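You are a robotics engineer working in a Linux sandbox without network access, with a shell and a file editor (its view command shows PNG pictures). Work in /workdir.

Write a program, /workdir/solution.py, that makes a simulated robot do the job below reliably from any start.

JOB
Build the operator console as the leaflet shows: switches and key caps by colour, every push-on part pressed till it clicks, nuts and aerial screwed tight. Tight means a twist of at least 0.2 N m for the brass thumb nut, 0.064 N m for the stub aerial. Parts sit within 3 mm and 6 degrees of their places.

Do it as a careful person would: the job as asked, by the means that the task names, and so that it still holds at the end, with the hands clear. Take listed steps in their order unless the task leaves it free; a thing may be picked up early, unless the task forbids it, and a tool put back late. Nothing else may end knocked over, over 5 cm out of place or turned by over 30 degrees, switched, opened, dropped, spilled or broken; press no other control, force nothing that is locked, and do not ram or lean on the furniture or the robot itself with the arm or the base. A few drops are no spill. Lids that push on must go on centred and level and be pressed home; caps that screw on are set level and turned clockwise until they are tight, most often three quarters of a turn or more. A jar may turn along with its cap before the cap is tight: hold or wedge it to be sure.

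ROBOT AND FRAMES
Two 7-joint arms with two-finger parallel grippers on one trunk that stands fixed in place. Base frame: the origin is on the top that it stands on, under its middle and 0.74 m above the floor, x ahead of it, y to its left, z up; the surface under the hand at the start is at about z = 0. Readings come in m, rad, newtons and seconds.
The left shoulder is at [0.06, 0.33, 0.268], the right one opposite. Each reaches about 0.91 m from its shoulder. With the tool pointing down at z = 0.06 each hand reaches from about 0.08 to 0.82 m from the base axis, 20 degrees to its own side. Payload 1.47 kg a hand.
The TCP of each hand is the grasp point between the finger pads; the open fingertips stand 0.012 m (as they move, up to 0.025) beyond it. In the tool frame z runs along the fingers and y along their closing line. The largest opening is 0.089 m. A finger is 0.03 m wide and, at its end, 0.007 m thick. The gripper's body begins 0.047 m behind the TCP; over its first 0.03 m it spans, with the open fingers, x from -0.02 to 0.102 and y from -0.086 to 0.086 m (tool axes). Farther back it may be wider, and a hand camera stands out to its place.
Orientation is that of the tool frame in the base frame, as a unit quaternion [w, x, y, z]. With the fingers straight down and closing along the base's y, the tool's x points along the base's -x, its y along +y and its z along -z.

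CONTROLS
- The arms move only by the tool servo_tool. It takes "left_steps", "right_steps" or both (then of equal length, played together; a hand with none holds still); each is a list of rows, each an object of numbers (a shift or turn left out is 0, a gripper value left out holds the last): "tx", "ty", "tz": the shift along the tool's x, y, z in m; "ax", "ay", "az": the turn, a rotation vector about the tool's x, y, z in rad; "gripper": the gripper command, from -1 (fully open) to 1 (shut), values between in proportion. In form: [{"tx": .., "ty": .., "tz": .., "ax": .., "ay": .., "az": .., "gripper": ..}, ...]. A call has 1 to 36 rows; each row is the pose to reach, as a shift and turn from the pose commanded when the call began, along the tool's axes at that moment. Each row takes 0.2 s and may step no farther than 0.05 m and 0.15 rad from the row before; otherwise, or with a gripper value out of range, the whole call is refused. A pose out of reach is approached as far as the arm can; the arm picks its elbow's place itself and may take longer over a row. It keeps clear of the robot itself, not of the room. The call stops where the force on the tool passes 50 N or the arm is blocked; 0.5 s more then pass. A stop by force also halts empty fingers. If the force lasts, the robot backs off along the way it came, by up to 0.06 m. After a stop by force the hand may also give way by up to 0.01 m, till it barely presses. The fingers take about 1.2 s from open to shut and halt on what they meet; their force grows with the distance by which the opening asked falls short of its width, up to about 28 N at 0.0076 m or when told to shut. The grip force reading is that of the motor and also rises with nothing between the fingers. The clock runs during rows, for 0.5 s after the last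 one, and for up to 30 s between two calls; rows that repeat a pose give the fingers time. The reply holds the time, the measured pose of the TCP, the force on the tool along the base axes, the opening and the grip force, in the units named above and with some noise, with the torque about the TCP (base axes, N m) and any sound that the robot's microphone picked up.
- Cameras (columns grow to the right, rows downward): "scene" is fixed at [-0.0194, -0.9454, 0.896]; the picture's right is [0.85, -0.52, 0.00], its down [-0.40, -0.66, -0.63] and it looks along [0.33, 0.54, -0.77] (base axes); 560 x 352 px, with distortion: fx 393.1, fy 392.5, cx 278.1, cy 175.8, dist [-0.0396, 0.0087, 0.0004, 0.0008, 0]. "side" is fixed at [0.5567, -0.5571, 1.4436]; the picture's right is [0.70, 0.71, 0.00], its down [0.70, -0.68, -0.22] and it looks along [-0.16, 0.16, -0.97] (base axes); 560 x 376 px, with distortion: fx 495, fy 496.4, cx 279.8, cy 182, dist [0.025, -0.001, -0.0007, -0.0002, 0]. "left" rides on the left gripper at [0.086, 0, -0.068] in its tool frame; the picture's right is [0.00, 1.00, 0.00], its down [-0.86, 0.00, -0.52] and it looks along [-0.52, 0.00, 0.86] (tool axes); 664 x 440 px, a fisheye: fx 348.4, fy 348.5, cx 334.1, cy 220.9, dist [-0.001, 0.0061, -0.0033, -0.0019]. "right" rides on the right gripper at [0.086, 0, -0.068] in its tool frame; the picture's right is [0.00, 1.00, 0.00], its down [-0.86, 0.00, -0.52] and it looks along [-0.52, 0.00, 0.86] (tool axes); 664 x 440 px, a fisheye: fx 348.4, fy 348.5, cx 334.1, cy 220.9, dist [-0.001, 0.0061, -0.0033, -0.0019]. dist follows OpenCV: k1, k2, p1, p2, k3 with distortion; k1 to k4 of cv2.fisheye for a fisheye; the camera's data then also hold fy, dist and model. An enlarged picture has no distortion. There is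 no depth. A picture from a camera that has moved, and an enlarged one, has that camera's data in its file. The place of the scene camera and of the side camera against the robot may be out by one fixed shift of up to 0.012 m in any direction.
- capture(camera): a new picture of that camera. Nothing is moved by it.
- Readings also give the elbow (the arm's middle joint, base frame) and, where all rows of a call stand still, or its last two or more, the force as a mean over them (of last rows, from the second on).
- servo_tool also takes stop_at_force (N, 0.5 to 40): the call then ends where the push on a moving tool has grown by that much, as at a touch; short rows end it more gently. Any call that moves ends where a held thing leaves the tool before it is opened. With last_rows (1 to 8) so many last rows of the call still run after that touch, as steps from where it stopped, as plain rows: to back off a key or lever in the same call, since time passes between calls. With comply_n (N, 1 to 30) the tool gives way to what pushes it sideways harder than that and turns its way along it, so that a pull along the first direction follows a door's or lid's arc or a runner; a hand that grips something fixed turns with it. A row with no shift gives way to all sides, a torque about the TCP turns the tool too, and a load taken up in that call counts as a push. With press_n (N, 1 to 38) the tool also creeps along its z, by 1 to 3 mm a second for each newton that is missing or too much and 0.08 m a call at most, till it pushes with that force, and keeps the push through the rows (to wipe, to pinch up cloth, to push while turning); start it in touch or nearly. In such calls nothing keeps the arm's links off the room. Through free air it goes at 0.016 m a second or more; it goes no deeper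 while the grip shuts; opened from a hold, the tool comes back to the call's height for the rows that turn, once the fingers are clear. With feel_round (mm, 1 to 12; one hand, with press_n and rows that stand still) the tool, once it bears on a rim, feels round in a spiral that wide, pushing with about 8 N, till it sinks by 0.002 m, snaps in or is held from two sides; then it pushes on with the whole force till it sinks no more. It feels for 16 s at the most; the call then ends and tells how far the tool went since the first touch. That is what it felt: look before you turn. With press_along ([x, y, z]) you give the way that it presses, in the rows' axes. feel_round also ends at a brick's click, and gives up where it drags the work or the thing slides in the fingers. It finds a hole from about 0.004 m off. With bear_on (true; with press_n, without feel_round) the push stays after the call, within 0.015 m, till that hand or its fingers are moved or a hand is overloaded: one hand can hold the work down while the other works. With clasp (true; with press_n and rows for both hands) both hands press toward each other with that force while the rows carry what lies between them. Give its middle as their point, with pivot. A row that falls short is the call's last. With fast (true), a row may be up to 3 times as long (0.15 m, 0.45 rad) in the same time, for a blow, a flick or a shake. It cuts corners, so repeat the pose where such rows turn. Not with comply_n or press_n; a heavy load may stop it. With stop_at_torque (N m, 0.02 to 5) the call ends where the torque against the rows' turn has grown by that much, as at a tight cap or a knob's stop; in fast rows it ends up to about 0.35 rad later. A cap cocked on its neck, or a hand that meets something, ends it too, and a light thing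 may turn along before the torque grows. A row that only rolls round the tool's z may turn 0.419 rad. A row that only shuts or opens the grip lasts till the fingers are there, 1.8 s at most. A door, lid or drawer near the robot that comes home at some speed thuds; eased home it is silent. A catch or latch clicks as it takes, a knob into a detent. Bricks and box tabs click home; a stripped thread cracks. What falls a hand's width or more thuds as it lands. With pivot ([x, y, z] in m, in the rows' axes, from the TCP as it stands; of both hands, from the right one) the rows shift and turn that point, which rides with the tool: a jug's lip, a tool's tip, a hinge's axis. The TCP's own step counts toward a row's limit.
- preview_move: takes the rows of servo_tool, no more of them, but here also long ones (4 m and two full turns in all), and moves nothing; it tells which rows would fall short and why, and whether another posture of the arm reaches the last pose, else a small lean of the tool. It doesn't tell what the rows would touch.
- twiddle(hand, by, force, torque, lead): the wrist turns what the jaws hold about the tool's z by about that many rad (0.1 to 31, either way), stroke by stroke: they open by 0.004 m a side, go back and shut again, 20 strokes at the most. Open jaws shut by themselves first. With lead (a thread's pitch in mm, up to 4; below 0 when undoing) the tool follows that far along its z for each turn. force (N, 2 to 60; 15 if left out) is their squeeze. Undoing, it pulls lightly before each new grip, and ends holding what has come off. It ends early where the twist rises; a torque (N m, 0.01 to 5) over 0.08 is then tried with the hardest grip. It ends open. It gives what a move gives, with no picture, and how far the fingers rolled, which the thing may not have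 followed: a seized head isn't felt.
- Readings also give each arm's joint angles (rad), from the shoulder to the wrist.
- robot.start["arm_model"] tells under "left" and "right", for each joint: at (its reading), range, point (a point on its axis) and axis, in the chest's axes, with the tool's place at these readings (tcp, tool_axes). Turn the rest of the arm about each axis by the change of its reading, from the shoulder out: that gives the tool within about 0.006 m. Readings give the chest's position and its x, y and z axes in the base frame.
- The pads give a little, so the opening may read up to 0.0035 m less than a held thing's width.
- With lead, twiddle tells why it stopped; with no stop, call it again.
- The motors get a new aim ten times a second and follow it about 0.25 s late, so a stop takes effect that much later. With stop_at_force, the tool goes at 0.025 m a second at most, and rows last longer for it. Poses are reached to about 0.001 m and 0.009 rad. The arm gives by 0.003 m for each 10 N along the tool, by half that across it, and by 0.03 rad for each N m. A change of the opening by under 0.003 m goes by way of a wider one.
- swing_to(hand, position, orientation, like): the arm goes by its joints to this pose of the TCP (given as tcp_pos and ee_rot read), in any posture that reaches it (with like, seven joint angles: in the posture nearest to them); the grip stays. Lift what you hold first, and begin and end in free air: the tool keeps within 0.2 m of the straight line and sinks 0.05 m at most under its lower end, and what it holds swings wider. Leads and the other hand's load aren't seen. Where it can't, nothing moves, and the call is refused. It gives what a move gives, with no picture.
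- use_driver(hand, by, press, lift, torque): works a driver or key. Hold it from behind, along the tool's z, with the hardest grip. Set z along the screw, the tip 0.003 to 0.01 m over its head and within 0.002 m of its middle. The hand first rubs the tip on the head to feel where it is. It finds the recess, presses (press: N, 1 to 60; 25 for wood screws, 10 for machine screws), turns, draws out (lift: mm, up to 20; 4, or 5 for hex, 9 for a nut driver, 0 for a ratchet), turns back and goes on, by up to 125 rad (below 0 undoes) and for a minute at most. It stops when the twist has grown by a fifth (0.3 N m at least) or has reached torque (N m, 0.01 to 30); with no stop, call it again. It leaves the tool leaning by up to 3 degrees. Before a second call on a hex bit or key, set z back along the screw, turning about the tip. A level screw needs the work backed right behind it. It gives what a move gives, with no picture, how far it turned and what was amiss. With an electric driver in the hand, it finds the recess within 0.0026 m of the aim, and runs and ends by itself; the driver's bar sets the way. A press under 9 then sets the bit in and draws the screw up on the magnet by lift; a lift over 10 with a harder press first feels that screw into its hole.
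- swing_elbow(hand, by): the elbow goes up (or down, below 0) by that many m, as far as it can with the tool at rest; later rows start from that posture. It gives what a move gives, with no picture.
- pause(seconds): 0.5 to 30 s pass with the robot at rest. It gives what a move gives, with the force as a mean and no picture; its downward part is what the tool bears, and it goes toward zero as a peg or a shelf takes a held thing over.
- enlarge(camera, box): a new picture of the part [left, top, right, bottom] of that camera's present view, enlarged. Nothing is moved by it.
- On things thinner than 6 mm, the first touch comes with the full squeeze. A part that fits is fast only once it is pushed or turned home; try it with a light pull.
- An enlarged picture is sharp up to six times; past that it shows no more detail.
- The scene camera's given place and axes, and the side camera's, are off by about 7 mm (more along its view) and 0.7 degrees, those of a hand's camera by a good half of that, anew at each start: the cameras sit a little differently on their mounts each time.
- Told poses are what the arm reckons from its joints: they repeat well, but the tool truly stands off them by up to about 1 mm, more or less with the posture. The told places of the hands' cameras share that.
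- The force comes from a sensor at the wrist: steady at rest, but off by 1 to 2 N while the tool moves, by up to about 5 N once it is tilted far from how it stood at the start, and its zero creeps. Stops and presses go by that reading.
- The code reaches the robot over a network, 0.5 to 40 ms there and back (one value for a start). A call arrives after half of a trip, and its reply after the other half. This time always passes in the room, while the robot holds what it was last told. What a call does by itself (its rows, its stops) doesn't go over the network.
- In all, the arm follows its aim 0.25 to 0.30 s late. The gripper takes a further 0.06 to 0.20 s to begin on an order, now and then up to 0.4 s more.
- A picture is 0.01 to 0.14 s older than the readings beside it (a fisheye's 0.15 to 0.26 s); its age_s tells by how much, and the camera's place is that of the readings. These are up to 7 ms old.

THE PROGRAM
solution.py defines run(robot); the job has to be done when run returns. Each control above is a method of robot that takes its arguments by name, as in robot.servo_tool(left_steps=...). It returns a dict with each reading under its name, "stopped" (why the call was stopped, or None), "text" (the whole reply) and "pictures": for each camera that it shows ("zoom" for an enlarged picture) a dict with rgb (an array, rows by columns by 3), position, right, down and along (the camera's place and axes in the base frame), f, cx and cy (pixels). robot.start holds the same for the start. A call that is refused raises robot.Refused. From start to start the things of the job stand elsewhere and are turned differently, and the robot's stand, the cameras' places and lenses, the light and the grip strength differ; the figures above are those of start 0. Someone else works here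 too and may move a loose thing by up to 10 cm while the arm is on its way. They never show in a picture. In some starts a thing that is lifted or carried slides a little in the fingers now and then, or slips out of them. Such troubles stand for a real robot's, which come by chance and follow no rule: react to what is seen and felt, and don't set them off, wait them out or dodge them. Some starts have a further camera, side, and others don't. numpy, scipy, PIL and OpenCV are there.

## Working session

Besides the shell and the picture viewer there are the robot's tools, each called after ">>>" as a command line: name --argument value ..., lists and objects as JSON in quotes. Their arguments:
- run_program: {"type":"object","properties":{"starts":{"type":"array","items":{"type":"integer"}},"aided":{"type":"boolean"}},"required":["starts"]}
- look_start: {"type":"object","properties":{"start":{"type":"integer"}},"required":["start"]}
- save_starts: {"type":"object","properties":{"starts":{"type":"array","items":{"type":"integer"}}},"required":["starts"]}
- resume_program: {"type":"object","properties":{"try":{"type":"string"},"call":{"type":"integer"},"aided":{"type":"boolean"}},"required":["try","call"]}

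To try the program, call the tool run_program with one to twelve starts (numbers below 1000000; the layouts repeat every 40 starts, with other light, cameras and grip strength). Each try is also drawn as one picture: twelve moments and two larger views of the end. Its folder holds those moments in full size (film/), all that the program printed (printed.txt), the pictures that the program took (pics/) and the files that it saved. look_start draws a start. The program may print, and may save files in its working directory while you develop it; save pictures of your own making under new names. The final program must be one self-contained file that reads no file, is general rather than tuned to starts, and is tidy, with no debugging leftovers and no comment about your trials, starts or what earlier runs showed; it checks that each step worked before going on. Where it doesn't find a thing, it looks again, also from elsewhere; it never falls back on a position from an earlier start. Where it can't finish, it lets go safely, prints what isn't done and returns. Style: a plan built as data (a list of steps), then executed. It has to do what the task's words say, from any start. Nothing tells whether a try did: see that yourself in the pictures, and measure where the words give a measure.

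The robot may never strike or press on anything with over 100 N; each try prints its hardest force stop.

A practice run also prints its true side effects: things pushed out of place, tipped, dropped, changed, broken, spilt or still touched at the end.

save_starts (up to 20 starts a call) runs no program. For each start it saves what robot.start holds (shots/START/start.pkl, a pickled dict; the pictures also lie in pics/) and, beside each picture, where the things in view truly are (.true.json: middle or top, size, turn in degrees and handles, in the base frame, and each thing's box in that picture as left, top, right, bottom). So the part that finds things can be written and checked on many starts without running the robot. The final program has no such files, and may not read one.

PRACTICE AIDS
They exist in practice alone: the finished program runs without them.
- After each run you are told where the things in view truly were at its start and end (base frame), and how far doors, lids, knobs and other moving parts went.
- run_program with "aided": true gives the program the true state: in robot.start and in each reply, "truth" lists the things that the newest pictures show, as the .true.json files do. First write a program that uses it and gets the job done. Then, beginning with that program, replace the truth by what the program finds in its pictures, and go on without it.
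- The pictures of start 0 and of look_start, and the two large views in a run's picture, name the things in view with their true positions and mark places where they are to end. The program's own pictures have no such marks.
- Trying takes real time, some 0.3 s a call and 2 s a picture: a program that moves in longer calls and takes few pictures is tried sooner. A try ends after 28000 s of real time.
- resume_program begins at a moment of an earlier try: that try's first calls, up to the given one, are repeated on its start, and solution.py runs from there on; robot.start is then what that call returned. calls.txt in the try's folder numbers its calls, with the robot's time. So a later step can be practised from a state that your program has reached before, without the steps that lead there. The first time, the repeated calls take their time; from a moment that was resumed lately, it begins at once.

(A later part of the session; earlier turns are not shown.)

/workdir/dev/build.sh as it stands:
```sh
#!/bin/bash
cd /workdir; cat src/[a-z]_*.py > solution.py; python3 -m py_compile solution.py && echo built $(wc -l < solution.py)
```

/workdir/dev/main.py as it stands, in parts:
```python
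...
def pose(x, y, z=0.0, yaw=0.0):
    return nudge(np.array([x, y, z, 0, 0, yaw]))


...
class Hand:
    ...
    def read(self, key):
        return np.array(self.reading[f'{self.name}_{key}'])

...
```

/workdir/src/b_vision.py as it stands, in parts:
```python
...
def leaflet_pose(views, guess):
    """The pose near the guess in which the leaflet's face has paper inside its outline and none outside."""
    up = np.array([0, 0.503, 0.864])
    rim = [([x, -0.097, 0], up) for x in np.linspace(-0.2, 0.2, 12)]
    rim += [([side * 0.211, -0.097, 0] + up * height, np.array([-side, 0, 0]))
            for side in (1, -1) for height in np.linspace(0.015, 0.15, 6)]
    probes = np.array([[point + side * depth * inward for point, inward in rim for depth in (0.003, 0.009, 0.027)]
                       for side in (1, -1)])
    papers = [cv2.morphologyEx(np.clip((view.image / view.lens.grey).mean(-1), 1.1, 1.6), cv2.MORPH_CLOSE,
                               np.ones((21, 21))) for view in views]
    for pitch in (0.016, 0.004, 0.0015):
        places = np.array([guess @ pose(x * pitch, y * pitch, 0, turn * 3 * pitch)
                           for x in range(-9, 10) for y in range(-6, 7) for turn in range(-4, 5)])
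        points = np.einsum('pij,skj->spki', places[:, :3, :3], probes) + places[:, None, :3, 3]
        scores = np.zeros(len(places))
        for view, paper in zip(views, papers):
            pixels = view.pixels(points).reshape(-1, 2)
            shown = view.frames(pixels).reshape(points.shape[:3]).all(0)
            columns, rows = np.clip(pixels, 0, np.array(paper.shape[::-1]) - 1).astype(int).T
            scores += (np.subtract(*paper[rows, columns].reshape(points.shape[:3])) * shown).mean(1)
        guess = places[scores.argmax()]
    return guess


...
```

```bash
cd /workdir; sed -n 300,600p src/e_job.py; cat src/z_debug.py
```

```text
        return sorted(options, key=lambda option: option[0])

    def direct_grasps(self, thing, step):
        """The grasps, best first, from which the part can go straight to its seat."""
        options = []
        for hand in self.hands:
            seatings = None
            for grasp in self.grasps(hand, thing, (0, 0.25, -0.25) if thing.kind.large else (0,)):
                if seatings is None or thing.kind.turns in (1, 2):
                    seatings = self.seatings(hand, step, grasp.held, grasp.width)
                if seatings:
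                    grasp.seating = seatings[0][0] + 0.3 * hand.resting
                    options.append(grasp)
        return sorted(options, key=lambda grasp: grasp.cost + grasp.seating)

    def any_grasps(self, thing):
        options = [grasp for hand in self.hands for grasp in self.grasps(hand, thing, (0, 0.25, -0.25, 0.5, -0.5))]
        return sorted(options, key=lambda grasp: grasp.cost)

    # ---- handling

    def approach(self, thing, grasps):
        """Goes over the thing for the first of the grasps that can be reached, and returns that one."""
        for grasp in grasps[:6]:
            above = raised(grasp.stance, HOVER_HEIGHT - thing.kind.tips + 0.05 * thing.kind.large)
            self.rise(grasp.hand)
            grasp.hand.set_jaws(grasp.width + JAW_PLAY + 0.02)
            if self.go(grasp.hand, above, then=[grasp.stance]):
                return grasp
        return None

    def pick(self, thing, choices):
        """Takes the thing by the best of the grasps that choices gives for it; returns the hand."""
        for _ in range(3):
            planned = self.approach(thing, choices(thing))
            if planned is None:
                return None
            hand = planned.hand
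            thing = self.measure(hand, thing)
            for grasp in choices(thing):
                alike = grasp.hand is hand and norm(wrap(grasp.stance[3:] - planned.stance[3:])) < 0.2
                if alike and grasp.cost < planned.cost + 1:
                    self.take(thing, grasp)
                    return hand
        return None

    def take(self, thing, grasp):
        hand = grasp.hand
        hand.set_jaws(grasp.width + JAW_PLAY)
        hand.settle(raised(grasp.stance, 0.055 - thing.kind.tips))
        if not hand.follow([grasp.stance], 0.01, stop_at_force=7):
            raise Mishap(f'the fingers met something beside the {thing.name}')
        hand.set_jaws(0)
        if abs(hand.opening + 0.001 - grasp.width) > 0.0035:
            hand.set_jaws(grasp.width + JAW_PLAY)
            raise Mishap(f'the fingers did not close on the {thing.name}')
        self.bench.forget([thing])
        # The jaws centre the part and square it to themselves.
        hand.load, hand.span = Thing(thing.name, grasp.held.copy()), hand.opening
        hand.load.place[[0, 2], 3] = (inv(hand.tool) @ tool_at(grasp.stance) @ grasp.held)[[0, 2], 3]
        view = hand.look(thing.middle + [0, 0, thing.kind.height / 2], 0.16 if thing.kind.large else 0.05)
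        hand.load.place, hand.load.score = self.see_load(hand, view, [])
        self.rise(hand)

    def placings(self, hand):
        """Free poses on the bench for the held part, the roomy and handy ones first."""
        load, bench = hand.load, self.bench
        here = hand.aim @ load.place
        taker = min(self.hands, key=lambda other: norm(bench.shell.middle[:2] - other.shoulder))
        spots = [np.array([x, y]) for x in np.arange(0.12, 0.5, 0.03)
                 for y in bench.shell.middle[1] + np.arange(-0.42, 0.43, 0.03)]
        spots.sort(key=lambda spot: norm(spot - here[:2, 3]) + 0.5 * norm(spot - bench.shell.middle[:2])
                   + (not 0.24 < norm(spot - taker.shoulder) < 0.62))
        footprint = load_spheres(load.name, np.diag([-1.0, 1, -1, 1]))
        for room in (0.029, 0.018, 0.008):
            for spot in spots:
                for yaw in yaw_of(here) + np.array([0, 1, -1, 2, -2, 3, -3, 4]) * np.pi / 4:
                    thing = Thing(load.name, pose(*spot, 0, yaw))
                    stance = stance_of(thing.place @ inv(load.place))
                    path = np.array([raised(stance, by) for by in (0, 0.03, CARRY_HEIGHT)])
                    if hand.reach_to_spare(path) < 0.015:
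                        continue
                    if bench.clearances([*spot, 0, yaw, 0], footprint)[0] < room:
                        if load.kind.large:
                            continue
                        break
                    if self.gaps(hand, path, hand.span + JAW_PLAY).min() > min(room, ROOMY):
                        yield thing, stance
                        if not load.kind.turns:
                            break

    def set_down(self, hand):
        """Stands the held part on a free spot, if possible one from which it can go to its seat."""
        step = next(step for step in PLAN if step.part == hand.load.name)
        for choosy in (True, False):
            for thing, stance in islice(self.placings(hand), 60):
                if choosy and not any(grasp.cost < 1.5 for grasp in self.direct_grasps(thing, step)):
                    continue
                if self.go(hand, raised(stance, CARRY_HEIGHT), then=[stance]):
                    if not hand.follow([raised(stance, 0.015)], 0.01, stop_at_force=5):
                        self.bench.things.append(Thing('clutter', thing.place, 0))
                        continue
                    hand.follow([raised(stance, -0.003)], 0.002, stop_at_force=3)
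                    hand.let_go(JAW_PLAY)
                    self.bench.things.append(thing)
                    self.rise(hand)
                    return
        raise Impasse(f'there is no room to put the {hand.load.name} down')

    def make_room(self, thing):
        """Moves the nearest other part away from the thing."""
        near = [other for other in self.bench.near(thing.middle, 0.09) if other is not thing and other.kind.tips]
        for other in sorted(near, key=lambda other: norm(other.middle - thing.middle)):
            if hand := self.pick(other, self.any_grasps):
                self.set_down(hand)
                return
        view = self.observe(thing.middle, 0.24)
        if view and not thing.kind.large:
            self.bench.review(view, thing.middle, 0.12)

    def fetch(self, step):
        """Gets the step's part into a hand that can seat it, by way of the bench if need be."""
        for _ in range(4):
            thing = self.find(step.part)
            direct = self.direct_grasps(thing, step)
            if direct and (direct[0].cost < 2.5 or direct[0].cost < self.any_grasps(thing)[0].cost + 1):
                if thing.kind.large:
                    # A large part in the hand hides its seat, so that is looked at beforehand.
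                    self.inspect_seat(direct[0], step)
                if hand := self.pick(thing, lambda thing: self.direct_grasps(thing, step)):
                    return hand
            if hand := self.pick(self.find(step.part), self.any_grasps):
                self.set_down(hand)
            else:
                self.make_room(self.find(step.part))
        raise Mishap(f'no good hold on the {step.part} was found')

    # ---- fitting

    def inspect_seat(self, grasp, step):
        hand, stance = grasp.hand, self.seatings(grasp.hand, step, grasp.held, grasp.width)[0][1]
        self.rise(hand)
        hand.set_jaws(WIDEST)
        if self.go(hand, raised(stance, 0.075)):
            self.locate(hand.look(self.bench.shell.middle, 0.16), step)

    def line_up(self, hand, step):
        """Brings the held part over its seat, looks at both, and returns the stance that seats it."""
        bench, load = self.bench, hand.load
        lift = max(step.travel + 0.016, 0.028)
        for _, stance in self.seatings(hand, step, load.place, hand.span)[:4]:
            if self.go(hand, raised(stance, max(lift, CARRY_HEIGHT - step.place[2, 3])), then=[stance]):
                break
        else:
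            raise Mishap(f'the seat of the {step.part} cannot be reached')
        hand.move(raised(stance, lift))
        seated = inv(bench.shell.place) @ tool_at(stance) @ load.place
        view = hand.look(apply(bench.shell.place, seated[:3, 3]) + [0, 0, lift / 2], 0.16 if load.kind.large else 0.065)
        held, agreed = self.see_load(hand, view, bench.console())
        if norm(held[:3, 3] - load.place[:3, 3]) > 0.0012 or agreed < 0.6 * load.score:
            raise Mishap(f'the {step.part} has slid in the fingers')
        if not load.kind.large:
            self.locate(view, step, [(load.kind.solids, view.tool @ held)])
            held, _ = self.see_load(hand, view, bench.console())
        # The pose of the hold is made up for by shifting and turning only; the pitch stays as it is.
        return np.r_[stance_of(bench.shell.place @ seated @ inv(held))[:4], stance[4]]

    def lower(self, hand, step, stance):
        """Lowers the held part into its guide, feeling round for it if need be; returns whether it is in."""
        hand.clicked = False
        hand.settle(raised(stance, step.travel + 0.0025))
        say('over', hand, stance)
        hand.follow([raised(stance, -0.003)], 0.0015, stop_at_force=3)
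        say('touch', hand, stance)
        if not hand.clicked:
            hand.press(4 if step.fixing == 'screw' else 7)
            say('press', hand, stance)
        allowed = {'click': step.travel / 2 - 0.0005, 'lay': 0.0016, 'screw': step.travel + 0.002}[step.fixing]
        if not hand.clicked and hand.tool[2, 3] - stance[2] > allowed:
            hand.press(9, feel_round=3)
            say('felt', hand, stance)
        return hand.clicked or hand.tool[2, 3] - stance[2] < allowed

    def press_home(self, hand, stance):
        for force in (13, 20, 28):
            if not hand.clicked:
                hand.press(force)
                say(f'press{force}', hand, stance)
        return hand.clicked

    def screw_on(self, hand, step):
        """Turns the part till it is tight; one that binds too early is undone. Returns whether it is on."""
        load, axis, turned = hand.load, hand.tool[:2, 3], 0.0
        hand.load = None
        for _ in range(5):
            rolled, tight = hand.turn(25, step.lead, 1.5 * step.torque)
            turned += rolled
            say('turn', hand, np.r_[axis, self.bench.shell.middle[2] + step.place[2, 3] + load.place[2, 3]])
            if tight:
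                break
            hand.settle(np.r_[axis, hand.stance[2:]])
        if tight and turned > 0.7 * 2 * np.pi * step.turns:
            return True
        for _ in range(3):
            hand.turn(-min(turned + 2 * np.pi, 25), -step.lead, 3 * step.torque)
            say('undo', hand, np.r_[axis, self.bench.shell.middle[2] + step.place[2, 3] + load.place[2, 3]])
            if hand.opening < hand.span + 0.002:
                break
        else:
            hand.set_jaws(0)
        hand.load = load
        return False

    def sits_right(self, hand, step):
        """Backs away from the part and sees whether it sits at the height of its seat."""
        bench, kind = self.bench, KINDS[step.part]
        hand.move(raised(hand.stance, 0.035), shift=0.01)
        view = hand.look((bench.shell.place @ step.place)[:3, 3] + [0, 0, 0.01], 0.16 if kind.large else 0.065)
        if not kind.large:
            self.locate(view, step, [(kind.solids, bench.shell.place @ step.place)])
        seat = bench.shell.place @ step.place
        spread = [0.002, 0.002, 0.005, 0.02, 0.02, 0.02] if kind.large else [3e-4, 3e-4, 0.005, 1e-3, 1e-3, 0.02]
        place, agreed = align([view], [(kind.solids, seat)], spread, 0.005, 0.003 if kind.large else 0.001, bench.console())
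        trace('after', agreed, step_of(inv(seat) @ place), view=view, bodies=[(kind.solids, place)])
        return True

    def fit(self, hand, step):
        """Fits the held part, taking aim afresh if it does not go on."""
        for _ in range(3):
            stance = self.line_up(hand, step)
            done = self.lower(hand, step, stance)
            if done and step.fixing == 'click':
                done = self.press_home(hand, stance)
            hand.ease_off()
            if done and step.fixing == 'screw':
                done = self.screw_on(hand, step)
            elif done:
                hand.let_go(0.006)
            if done:
                return
            hand.move(raised(hand.stance, step.travel + 0.005), shift=0.004, stop_at_force=8)
        raise Mishap(f'the {step.part} did not go on')

    def carry_out(self, step):
        """Does one step of the plan, starting afresh from what is seen whenever it goes amiss."""
        lost = None
        for _ in range(ATTEMPTS):
            try:
                for hand in self.hands:
                    if hand.load:
                        self.set_down(hand)
                if lost:
                    lost, last = None, lost
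                    self.find_console() if last.name == 'shell' else self.look_round(last.spot, 0.32, last.name)
                hand = self.fetch(step)
                self.fit(hand, step)
                break
            except Mishap as mishap:
                print(f'{step.part}: {mishap}')
                trace('MISHAP', mishap)
                if isinstance(mishap, Loss):
                    lost = mishap
        else:
            raise Impasse(f'the {step.part} could not be fitted')
        try:
            self.sits_right(hand, step)
        except Mishap as mishap:
            trace('MISHAP', mishap)
        self.bench.fitted.append(Thing(step.part, step.place))

    def withdraw(self):
        """Puts down whatever is still held and takes both hands clear."""
        for hand in self.hands:
            try:
                if hand.load:
                    self.set_down(hand)
                self.park(hand)
            except (Mishap, Impasse, self.robot.Refused) as trouble:
                print(f'While withdrawing: {trouble}')


def run(robot):
    builder, undone = Builder(robot), list(PLAN)
    try:
        builder.survey()
        while undone:
            builder.carry_out(undone[0])
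            undone.pop(0)
    except (Mishap, Impasse, robot.Refused) as trouble:
        print(f'Stopped: {trouble}. Not fitted: {", ".join(step.part for step in undone)}.')
    else:
        print('The console is built.')
    builder.withdraw()


# ---- debug
import pickle, time as _time, traceback as _tb, os as _os
_LOG = open('log.txt', 'w', buffering=1); _T0 = _time.time(); _STATE = {}; _VIEWS = []
_os.makedirs('v', exist_ok=True)
def _fmt(a):
    if isinstance(a, np.ndarray) and a.shape == (6,): return f'{(a[:3]*1000).round(1).tolist()}mm {(a[3:]*1000).round().astype(int).tolist()}mrad'
    if isinstance(a, np.ndarray): return str(a.round(3).tolist())
    if isinstance(a, float): return f'{a:.4g}' if abs(a) < .1 else f'{a:.2f}'
    return str(a)
def trace(*a, view=None, bodies=()):
    if view is not None:
        view.rec.setdefault('bodies', []).append([(s, p.copy()) for s, p in bodies]); view.rec['tag'] += ' ' + str(a[0]); view.rec['mount'] = view.lens.mount.copy()
    if a[0]: print(f"[{_STATE.get('t', 0):.0f}/{_time.time()-_T0:.0f}]", *map(_fmt, a), *([f"v{view.rec['i']}"] if view is not None else []), file=_LOG)
def extra(hand): return [l for l in hand.reading['text'].split('\n') if l and not l.startswith(('left_', 'right_', 'chest', 'time_s', 'strokes')) and 'joints allow' not in l and 'changed by as much' not in l]
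def say(tag, hand, stance):
    trace(tag, round((hand.tool[2, 3] - stance[2]) / MM, 1), ((hand.tool[:2, 3] - stance[:2]) / MM).round(1), 'F', hand.read('ft_force').round(0).astype(int), *([extra(hand)] if extra(hand) else []))
_look = Hand.look
def _look2(self, point, radius):
    v = _look(self, point, radius); p = _STATE['zoom']; i = len(_VIEWS); cv2.imwrite(f'v/{i}.png', p['rgb'][:, :, ::-1])
    v.rec = dict(i=i, f=p['f'], cx=p['cx'], cy=p['cy'], tool=v.tool, w=self.opening, hand=self.name, mount=self.lens.mount.copy(), grey=self.lens.grey, tag='', t=_STATE.get('t'), point=np.array(point), load=self.load and (self.load.name, self.load.place.copy()), q=self.read('joint angles'))
    _VIEWS.append(v.rec); return v
Hand.look = _look2
def _wrap(cls, name, after):
    f = getattr(cls, name)
    def g(self, *a, **k):
        try: r = f(self, *a, **k)
        except Mishap as e: raise
        after(self, r, *a, **k); return r
    setattr(cls, name, g)
_d = lambda t: f'{t.name}({t.middle[0]:.3f},{t.middle[1]:.3f},{np.degrees(yaw_of(t.place)):.0f};{t.score:.2f})'
_wrap(Builder, 'calibrate', lambda s, r, h, *a: trace('mount', h.name, step_of(inv(Lens.NOMINAL) @ h.lens.mount), _d(s.bench.shell), s.bench.shell.middle))
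_wrap(Builder, 'survey', lambda s, r: trace('survey', *map(_d, [t for t in s.bench.things if t.name != 'clutter'])))
_wrap(Builder, 'measure', lambda s, r, h, t: trace('measured', _d(r), 'moved', ((r.middle - t.middle)[:2] * 1000).round(1), f'v{len(_VIEWS)-1}'))
_wrap(Builder, 'pick', lambda s, r, *a: trace('picked', *((r.name, 'w', r.opening, 'gf', float(r.read('grasp_force')), r.stance.round(2), 'q', r.read('joint angles').round(1).tolist()) if r else ('NONE',))))
_wrap(Builder, 'go', lambda s, r, h, g, **k: r or trace('no way', h.name, g))
_wrap(Builder, 'set_down', lambda s, r, h, *a: trace('set down', _d(s.bench.things[-1])))
_wrap(Builder, 'observe', lambda s, r, p, *a, **k: s.bench.shell and trace('observe', np.array(p[:2]), r and f"v{r.rec['i']}"))
class _Spy:
    def __init__(s, r): s._r = r; s.start = r.start; s.Refused = r.Refused
    def __getattr__(s, n):
        def f(**k):
            r = getattr(s._r, n)(**k); _STATE['t'] = r.get('time_s', _STATE.get('t', 0)); _STATE['n'] = _STATE.get('n', 0) + 1
            if n == 'enlarge': _STATE['zoom'] = r['pictures']['zoom']
            if n == 'preview_move' and 'short' in r['text']: trace('preview', r['text'][:200])
            odd = [l for l in r['text'].split('\n') if l.startswith('heard') and 'snap' not in l]
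            if odd or (r['stopped'] and 'stop_at_force' not in k and 'feel_round' not in k and n != 'twiddle') or (r['stopped'] and 'left' in r['stopped'].replace('left hand','').replace('left tool','')): trace('!!', n, r['stopped'], odd)
            return r
        return f
_init = Builder.__init__
def _init2(self, robot): _STATE['b'] = self; _init(self, robot)
Builder.__init__ = _init2
_co = Builder.carry_out
def _co2(self, step):
    _STATE.setdefault('snaps', []).append(pickle.dumps(dict(call=_STATE['n'], step=next(i for i, s in enumerate(PLAN) if s is step), shell=self.bench.shell.place, things=[(t.name, t.place, t.score) for t in self.bench.things], fitted=[(t.name, t.place) for t in self.bench.fitted], lens=[(h.lens.mount, h.lens.grey) for h in self.hands])))
    trace('=====', step.part, 'call', _STATE['n']); return _co(self, step)
Builder.carry_out = _co2
_run = run
def run(robot):
    try: _run(_Spy(robot))
    except Exception: print(_tb.format_exc()[-900:]); trace(_tb.format_exc())
    finally:
        for r in _VIEWS: r['bodies'] = [[([s.__dict__ for s in so], p) for so, p in b] for b in r.get('bodies', [])]
        pickle.dump(dict(views=_VIEWS, snaps=_STATE.get('snaps'), grey={h.name: h.lens.grey for h in _STATE['b'].hands}), open('log.pkl', 'wb')); trace('end')
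```

```bash
cd /workdir; cat dev/mock.py dev/view.py dev/t_leaf.py dev/lg.sh; ls runs
```

```text
# offline stand-in for the robot: python3 mock.py RUN  (layout taken from that run's first snapshot)
import sys,os,pickle,glob,time
import numpy as np, cv2
os.makedirs('/workdir/tmp/mock',exist_ok=True); os.chdir('/workdir/tmp/mock')
np.set_printoptions(precision=4,suppress=True,linewidth=160)
exec(compile(open('/workdir/solution.py').read(),'/workdir/solution.py','exec'))
rng=np.random.default_rng(1)
class Mock:
    class Refused(Exception): pass
    def __init__(s,run):
        L=pickle.load(open(f'/workdir/runs/{run}/log.pkl','rb')); S=pickle.loads(L['snaps'][0])
        s.shell=pose(*S['shell'][:2,3],0,yaw_of(S['shell'])); s.things=[]
        for n,p,sc in sorted(S['things'],key=lambda t:-t[2]):
            if n!='clutter' and sum(t.name==n for t in s.things)<(2 if n in('motor','nut') else 1): s.things.append(Thing(n,pose(*p[:2,3],0,yaw_of(p))))
        s.T={'left':tool_at([.46,0.1,.25,0+np.pi,0]),'right':tool_at([.35,-.44,.35,np.pi,0])}; s.w={'left':.0887,'right':.0887}
        s.held={}; s.t=0; s.turned=0; s.start=s.reply(); s.hook=lambda *a:None; s.done=[]
    def reply(s,text='',stopped=None,**k):
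        r=dict(text=text+(f'\nstopped: {stopped}' if stopped else ''),stopped=stopped,time_s=s.t,**k)
        for h,T in s.T.items():
            r.update({f'{h}_tcp_pos':T[:3,3].copy(),f'{h}_ee_rot':np.roll(Rotation.from_matrix(T[:3,:3]).as_quat(),1),f'{h}_gripper_width':s.w[h],f'{h}_ft_force':np.zeros(3),f'{h}_ft_torque':np.zeros(3),f'{h}_grasp_force':0,f'{h}_joint angles':np.zeros(7)})
        return r
    def capture(s,camera): return s.reply(pictures={camera:dict(f=348.,cx=332.,cy=220.,rgb=np.zeros((440,664,3)))})
    def pause(s,seconds): s.t+=seconds; return s.reply()
    def preview_move(s,**k): return s.reply('ok')
    def swing_to(s,hand,position,orientation,like=None):
        T=pose(*position); T[:3,:3]=Rotation.from_quat(np.roll(orientation,-1)).as_matrix(); s.T[hand]=T; s.t+=2; return s.reply()
    def enlarge(s,camera,box):
        m=(np.array(box[:2])+box[2:])/2-(332,220); a=norm(m)/348; half=(box[2]-box[0])/2/348; n=500
        cam=s.T[camera]@Lens.NOMINAL; nom=cam.copy()
        d=np.r_[np.sin(a)*m/(norm(m)+1e-9),np.cos(a)]; f=n/2/np.tan(half)*np.cos(a)**-1.5; c=n/2-f*d[:2]/d[2]
        scene=[(KINDS['shell'].solids,s.shell)]+[t.body for t in s.things]+[(finger_solids(s.w[camera]),s.T[camera])]
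        return s.reply(pictures=dict(zoom=dict(rgb=paint2(scene,cam,f,c,n),f=f,cx=c[0],cy=c[1],right=nom[:3,0],down=nom[:3,1],along=nom[:3,2])))
    def floor(s,t):
        for st in PLAN:
            p=s.shell@st.place
            if st.part==t.name and norm(p[:2,3]-t.middle[:2])<.012 and st not in s.done:
                ok=norm(p[:2,3]-t.middle[:2])<.0009
                return (p[2,3]+(st.travel-.001 if st.fixing=='screw' else 0) if ok else st.entry*MM),(st if ok else None)
        return 0,None
    def low(s,t): return min(apply(t.place,so.outline(np.array([9.,0,0]),.002)[0])[:,2].min() for so in t.kind.solids)
    def servo_tool(s,left_steps=None,right_steps=None,stop_at_force=None,press_n=None,feel_round=None,**k):
        h='left' if left_steps else 'right'; rows=left_steps or right_steps; T0=s.T[h].copy(); text='';stopped=None; prev=np.zeros(6); s.t+=.5
        assert len(rows)<=36
        for r in rows:
            v=np.array([r.get(a,0) for a in('tx','ty','tz','ax','ay','az')]); d=step_of(inv(nudge(prev))@nudge(v)); prev=v; s.t+=.2
            assert norm(d[:3])<=.05 and norm(d[3:])<=.15,d
            T=T0@nudge(v)
            if press_n: T=pose(0,0,-.02)@T
            if h in s.held:
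                t,rel=s.held[h]; t.place=T@rel
                if feel_round:
                    for st in PLAN:
                        e=(s.shell@st.place)[:2,3]-t.middle[:2]
                        if st.part==t.name and norm(e)<.003: T=pose(*e)@T; t.place=T@rel; T0=pose(*e)@T0
                z,st=s.floor(t); lo=s.low(t)
                if lo<z-1e-4:
                    T=pose(0,0,z-lo)@T; t.place=T@rel
                    if st and st.fixing=='click' and press_n: text='heard: snap'
                    if not press_n:
                        stopped='force'; s.T[h]=T
                        if not stop_at_force and lo<z-.004: print('MOCK: rammed',t.name,lo,z)
                        break
            s.T[h]=T
            if 'gripper' in r: s.jaws(h,(1-r['gripper'])/2*.0887)
        s.hook(s,h)
        return s.reply(text,stopped)
    def jaws(s,h,w):
        s.t+=.6; T=s.T[h]
        if h in s.held:
            if w>s.w[h]:
                t,rel=s.held.pop(h); s.w[h]=w; z,st=s.floor(t)
                if st and st.fixing!='screw': s.done.append(st)
                up=t.place[2,2]
                if up>.9: t.place=pose(*t.middle[:2],z if not st or st.fixing!='screw' else t.middle[2],yaw_of(t.place))
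                print('MOCK: released',t.name,t.middle,round(up,2),'seated' if st else '')
            return
        for t in s.things:
            if not t.kind.tips: continue
            P=np.vstack([apply(inv(T)@t.place,so.outline(np.array([9.,0,0]),.001)[0]) for so in t.kind.solids])
            P=P[(np.abs(P[:,0])<.0155)&(P[:,2]<fingertip_reach(s.w[h]))&(P[:,2]>-.03)&(np.abs(P[:,1])<s.w[h]/2)]
            if len(P)>5 and np.ptp(P[:,1])>w:
                t.place=T@pose(0,-(P[:,1].max()+P[:,1].min())/2)@inv(T)@t.place; s.w[h]=np.ptp(P[:,1]); s.held[h]=(t,inv(T)@t.place); return
        s.w[h]=w
    def twiddle(s,hand,by,force,torque,lead):
        if hand in s.held: s.work=s.held.pop(hand)[0]; s.w[hand]+=.008; s.turned=0
        z,st=s.floor(s.work); need=st.turns*2*np.pi-s.turned; roll=min(need,18); s.turned+=roll; s.t+=60
        if roll==need: s.work.place=s.shell@st.place; s.T[hand]=pose(0,0,-st.travel+.001)@s.T[hand]; s.done.append(st)
        return s.reply(f'fingers rolled: {roll:.3f}','the twist at the wrist rose to the torque asked for' if roll==need else None)
def paint2(scene,cam,f,c,n):
    u,v=np.meshgrid(np.arange(n),np.arange(n)); R=np.stack([(u-c[0])/f,(v-c[1])/f,0*u+1.],-1)@cam[:3,:3].T; eye=cam[:3,3]
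    D=np.full((n,n),np.inf); C=np.ones((n,n,3),np.float32)
    for solids,place in scene:
        for s in solids:
            h=s.walls[0].max(0); P=np.array([[e[0]+a*h[0],e[1]+b*h[1],e[2]] for e in(s.low,s.high) for a in(1,-1) for b in(1,-1)])
            L=apply(inv(cam)@place,P)
            if (L[:,2]<=.005).all(): continue
            if (L[:,2]<=.005).any(): x0=y0=0; x1=y1=n
            else:
                px=L[:,:2]/L[:,2:]*f+c; x0,y0=np.clip(px.min(0)-1,0,n).astype(int); x1,y1=np.clip(px.max(0)+2,0,n).astype(int)
            if x1<=x0 or y1<=y0: continue
            d,col=cast([([s],place)],eye,R[y0:y1,x0:x1].reshape(-1,3)); d=d.reshape(y1-y0,-1); m=d<D[y0:y1,x0:x1]
            D[y0:y1,x0:x1][m]=d[m]; C[y0:y1,x0:x1][m]=col.reshape(*d.shape,3)[m]
    return np.clip(cv2.GaussianBlur(C,(0,0),.7)*100+rng.normal(0,2,C.shape),0,255).astype(np.uint8)
if __name__=='__main__':
    M=Mock(sys.argv[1])
    if len(sys.argv)>2: exec(open(sys.argv[2]).read())
    run(M); print('sim time',M.t,'done',len(M.done))
# usage: view.py run ids...  -> tmp/view.png
from load import *
from PIL import Image, ImageDraw
def rundata(run):
    d=glob.glob(f'/workdir/runs/{run}*')[0] if '_' not in run else f'/workdir/runs/{run}'
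    return d,pickle.load(open(d+'/log.pkl','rb'))
def getview(d,L,i,lens=None):
    r=L['views'][i]; rgb=np.array(Image.open(f'{d}/v/{i}.png').convert('RGB'))
    if lens is None:
        lens=Lens(); lens.mount=r['mount']; lens.grey=L['grey'][r['hand']]
    v=View(dict(rgb=rgb,f=r['f'],cx=r['cx'],cy=r['cy']),r['tool'],r['w'],lens); v.rgb=rgb; v.rec=r; return v
def solids(ds):
    o=[]
    for dd in ds:
        s=Solid.__new__(Solid); s.__dict__.update(dd); o.append(s)
    return o
def draw(v,groups,size=760,gap=0.001):
    im=Image.fromarray(v.rgb); k=size/max(im.size); im=im.resize((int(im.size[0]*k),int(im.size[1]*k)),Image.LANCZOS); dr=ImageDraw.Draw(im)
    for g,c in zip(groups,['magenta','cyan','lime','red']*3):
        try: pts,px,_,_=expected_edges(v,g,[],gap)
        except Exception as e: continue
        for x,y in (px+.5)*k-.5: dr.point([(x,y),(x+1,y)],fill=c)
    dr.text((4,4),f"{v.rec['i']} {v.rec['tag']}",fill='yellow'); return im
def sheet(ims,name='/workdir/tmp/view.png',cols=2):
    cols=min(cols,len(ims)); w=max(i.size[0] for i in ims); h=max(i.size[1] for i in ims)
    S=Image.new('RGB',(w*cols,h*((len(ims)+cols-1)//cols)))
    for k,i in enumerate(ims): S.paste(i,(w*(k%cols),h*(k//cols)))
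    S.save(name)
def snap(L,k):
    s=pickle.loads(L['snaps'][k]); b=Bench(); b.shell=Thing('shell',s['shell']); b.things=[Thing(*t) for t in s['things']]; b.fitted=[Thing(*t) for t in s['fitted']]; return s,b
if __name__=='__main__':
    d,L=rundata(sys.argv[1]); ids=[int(a) for a in sys.argv[2:]]; n=len(ids); cols=1 if n==1 else 2 if n<=4 else 3 if n<=9 else 4; size=[1000,760,520,400][cols-1]
    ims=[]
    for i in ids:
        v=getview(d,L,i); G=[[(solids(so),p) for so,p in b] for b in v.rec['bodies']]
        if os.environ.get('RAW'): G=[]
        ims.append(draw(v,G,size,0.002))
    sheet(ims,cols=cols)
class FakeRobot:
    start={f'{n}_{k}':v for n in('left','right') for k,v in dict(tcp_pos=[.3,0,.3],ee_rot=[0,0,1,0],gripper_width=.088).items()}
    def capture(s,camera): return dict(pictures={camera:None})
def builder(L,k):
    s,b=snap(L,k); B=Builder(FakeRobot()); B.bench=b
    for h,(m,g) in zip(B.hands,s['lens']): h.lens.mount=m; h.lens.grey=g; h.aim=tool_at(h.rest)
    return s,B
def culprit(bench,stance,spheres,without=None):
    T=tool_at(stance); C=apply(T,spheres[:,:3]); best=(9,)
    names=['feet']+[t.name for t in bench.things if t is not without]+['wall','shell']+[t.name for t in bench.fitted]
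    for n,(so,pl) in zip(names,bench.scene(without)):
        for j,s in enumerate(so):
            g=s.distance(apply(inv(pl),C))-spheres[:,3]; i=g.argmin()
            if g[i]<best[0]: best=(round(g[i]*1000,1),n,j,(spheres[i]*1000).round().tolist()) if g[i]*1000<best[0] else best
            if g[i]*1000<best[0]: best=(round(g[i]*1000,1),n,j,(spheres[i]*1000).round().tolist())
    return best
from view import *
import time
ims=[]
sets=[]
for d in sorted(glob.glob('/workdir/runs/01[56]_*'),key=lambda d:int(d.split('start')[1])):
    L=pickle.load(open(d+'/log.pkl','rb')); s,b=snap(L,0); lens={}
    for h,(m,g) in zip(('right','left'),s['lens']): lens[h]=Lens(); lens[h].grey=g
    V=[getview(d,L,i,lens[L['views'][i]['hand']]) for i in range(10)]; sets.append((d[-7:],b.shell,V))
for r in RUNS:
    if int(r.split('start')[1]) in (2,8,16,18,26,35):
        V=oldviews(r)[:10]
        for i,v in enumerate(V): v.rec=dict(i=i,tag='')
        sets.append((r[-7:],Bench().find_large('shell',V),V))
for n,shell,V in sets:
    g=shell.place@pose(0.02,.3); t=time.time()
    near=sorted(V,key=lambda v:norm(v.eye-g[:3,3]))[:4]
    p=leaflet_pose(near,g); q,ag=align(near,[(KINDS['leaflet'].solids,p)],ON_BENCH,0.004,0.005)
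    print(n,step_of(inv(shell.place)@q)[[0,1,5]].round(3),(step_of(inv(p)@q)[[0,1,5]]*1000).round(),round(ag,2),round(time.time()-t,1))
    v=near[0]; v.rec['tag']=n; ims.append(draw(v,[[(KINDS['leaflet'].solids,q)]],320,0.002))
sheet(ims,cols=5)
#!/bin/bash
# lg.sh run [grep -v pattern] [width]
grep -v "${2:-] deck\|] guide\|survey\|] over}" /workdir/runs/$1/log.txt | sed -e 's/ q \[.*//; s/^\[\([0-9]*\)\/[0-9]*\] \(=====\)/\2 t\1/; s/^\[[0-9]*\/[0-9]*\] //; s/, /,/g; s/mrad//g; s/ gf [^ ]*//' | cut -c1-${3:-170} | awk '/^=====/{printf "\n%s ", $0; next}{printf "| %s ", $0}END{print ""}'
003_start0
004_start0
005_start0
006_start0
007_start0
008_start0
009_start0
010_start0
010_start1
010_start2
010_start3
011_start10
011_start12
011_start16
011_start17
011_start18
011_start26
011_start34
011_start35
011_start8
011_start9
012_start0
013_start0
014_start0
015_start0
015_start10
015_start12
015_start3
016_start1
016_start11
016_start13
016_start14
016_start15
016_start17
016_start34
016_start4
016_start5
016_start6
016_start7
016_start9
```

```bash
cd /workdir; cat dev/load.py; cat dev/t_leaf2.py; python3 - <<'E'
import re
p='src/b_vision.py'; s=open(p).read()
s=s.replace("""    for pitch in (0.016, 0.004, 0.0015):
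        places = np.array([guess @ pose(x * pitch, y * pitch, 0, turn * 3 * pitch)
                           for x in range(-9, 10) for y in range(-6, 7) for turn in range(-4, 5)])""","""    for pitch, across in ((0.016, 0.016), (0.004, 0.012), (0.0015, 0.002)):
        places = np.array([guess @ pose(x * across, y * pitch, 0, turn * 3 * pitch)
                           for x in range(-9, 10) for y in range(-6, 7) for turn in range(-4, 5)])""")
open(p,'w').write(s)
E
dev/build.sh; cd dev; OMP_NUM_THREADS=1 timeout 550 python3 t_leaf.py
```

```text
import sys,pickle,glob,types,os
sys.path.insert(0,'/workdir/dev')
import numpy as np, faulthandler; faulthandler.enable()
np.set_printoptions(precision=4,suppress=True,linewidth=160)
src=''.join(open(f).read() for f in sorted(glob.glob('/workdir/src/[a-y]_*.py')))
open('/workdir/dev/main.py','w').write(src)
from main import *
import main
from truth import truth
def oldviews(run):
    L=pickle.load(open(f'/workdir/runs/{run}/log.pkl','rb')); lens={'left':Lens(),'right':Lens()}; V=[]
    for p in L:
        T=np.eye(4); T[:3,:3]=Rotation.from_matrix(np.c_[p['right'],p['down'],p['along']]@Lens.NOMINAL[:3,:3].T).as_matrix(); T[:3,3]=p['tcp']
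        v=View(p,T,p['w'],lens[p['hand']]); v.rgb=p['rgb']; v.tag=p['tag']; V.append(v)
    for l in lens.values():
        vs=[v for v in V if v.lens is l][:2]
        if vs: l.grey=np.percentile(np.vstack([v.image[:500:4,::4].reshape(-1,3) for v in vs]),45,0)
    return V
TN={'battery pack':'battery','circuit board':'board','face plate':'plate','rumble motor':'motor','brass thumb nut':'nut','joystick module':'joystick','joystick grip':'grip','encoder module':'encoder','speed knob':'knob'}
def tr(s): return [(TN.get(t['name'],t['name'].replace(' key','')),np.array(t['centre']),np.radians(t['yaw'])) for t in truth(s)]
RUNS=[os.path.basename(r) for r in sorted(glob.glob('/workdir/runs/01[01]_start*'))]
from view import *
ims=[]
for r in ('011_start8','011_start18'):
    V=oldviews(r); print(len(V),[v.tag for v in V]); V=V[:10]
    for i,v in enumerate(V): v.rec=dict(i=i,tag='')
    shell=Bench().find_large('shell',V); g=shell.place@pose(0.02,.3)
    near=sorted(V,key=lambda v:norm(v.eye-g[:3,3]))[:4]; p=leaflet_pose(near,g)
    for v in near:
        ims.append(draw(v,[[(KINDS['leaflet'].solids,p)]],300,0.002)); print(v.lens.grey)
    for v in near:
        P=cv2.morphologyEx(np.clip((v.image / v.lens.grey).mean(-1), 1.1, 1.6), cv2.MORPH_CLOSE,np.ones((21, 21)))
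        ims.append(Image.fromarray(((P-1.1)*500).astype(np.uint8)).convert('RGB').resize((300,300)))
sheet(ims,cols=4)
built 1582
_start0 [0.03  0.297 0.004] [0. 1. 9.] 0.36 0.5
_start1 [ 0.004  0.28  -0.013] [0. 0. 6.] 0.52 0.5
_start3 [0.022 0.312 0.084] [-1.  2. 13.] 0.81 0.5
_start4 [-0.005  0.327  0.018] [ -1.   1. -12.] 0.77 0.5
_start5 [0.073 0.272 0.016] [1. 0. 4.] 0.37 0.5
_start6 [ 0.068  0.326 -0.053] [-2. -0. -0.] 0.75 0.5
_start7 [ 0.035  0.301 -0.038] [ 1. -1. -5.] 0.42 0.5
_start9 [0.014 0.324 0.033] [ 2. -2. -8.] 0.43 0.5
start10 [0.014 0.275 0.178] [-1.  1.  3.] 0.66 0.5
start11 [ 0.073  0.315 -0.014] [ 1.  1. -2.] 0.73 0.5
start12 [0.091 0.318 0.05 ] [ 1.  0. 11.] 0.64 0.5
start13 [-0.028  0.334 -0.011] [ 0. -1.  8.] 0.48 0.5
start14 [0.013 0.277 0.033] [ 2.  0. 15.] 0.51 0.5
start15 [ 0.003  0.337 -0.02 ] [-3.  1.  8.] 0.76 0.5
start17 [0.073 0.307 0.169] [-0. -0. -7.] 0.35 0.5
start34 [-0.079  0.288  0.03 ] [ 1. -0.  6.] 0.39 0.5
_start2 [ 0.015  0.32  -0.013] [-1. -0.  7.] 0.53 0.5
start16 [0.017 0.321 0.021] [ 1.  2. 12.] 0.69 0.5
start18 [-0.019  0.329 -0.051] [-1.  0.  2.] 0.52 0.5
start26 [0.018 0.342 0.021] [-4.  2.  2.] 0.63 0.5
start35 [-0.003  0.324  0.002] [ 1. -1.  5.] 0.63 0.5
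_start8 [ 0.039  0.326 -0.048] [-1. -1. -0.] 0.74 0.5
```

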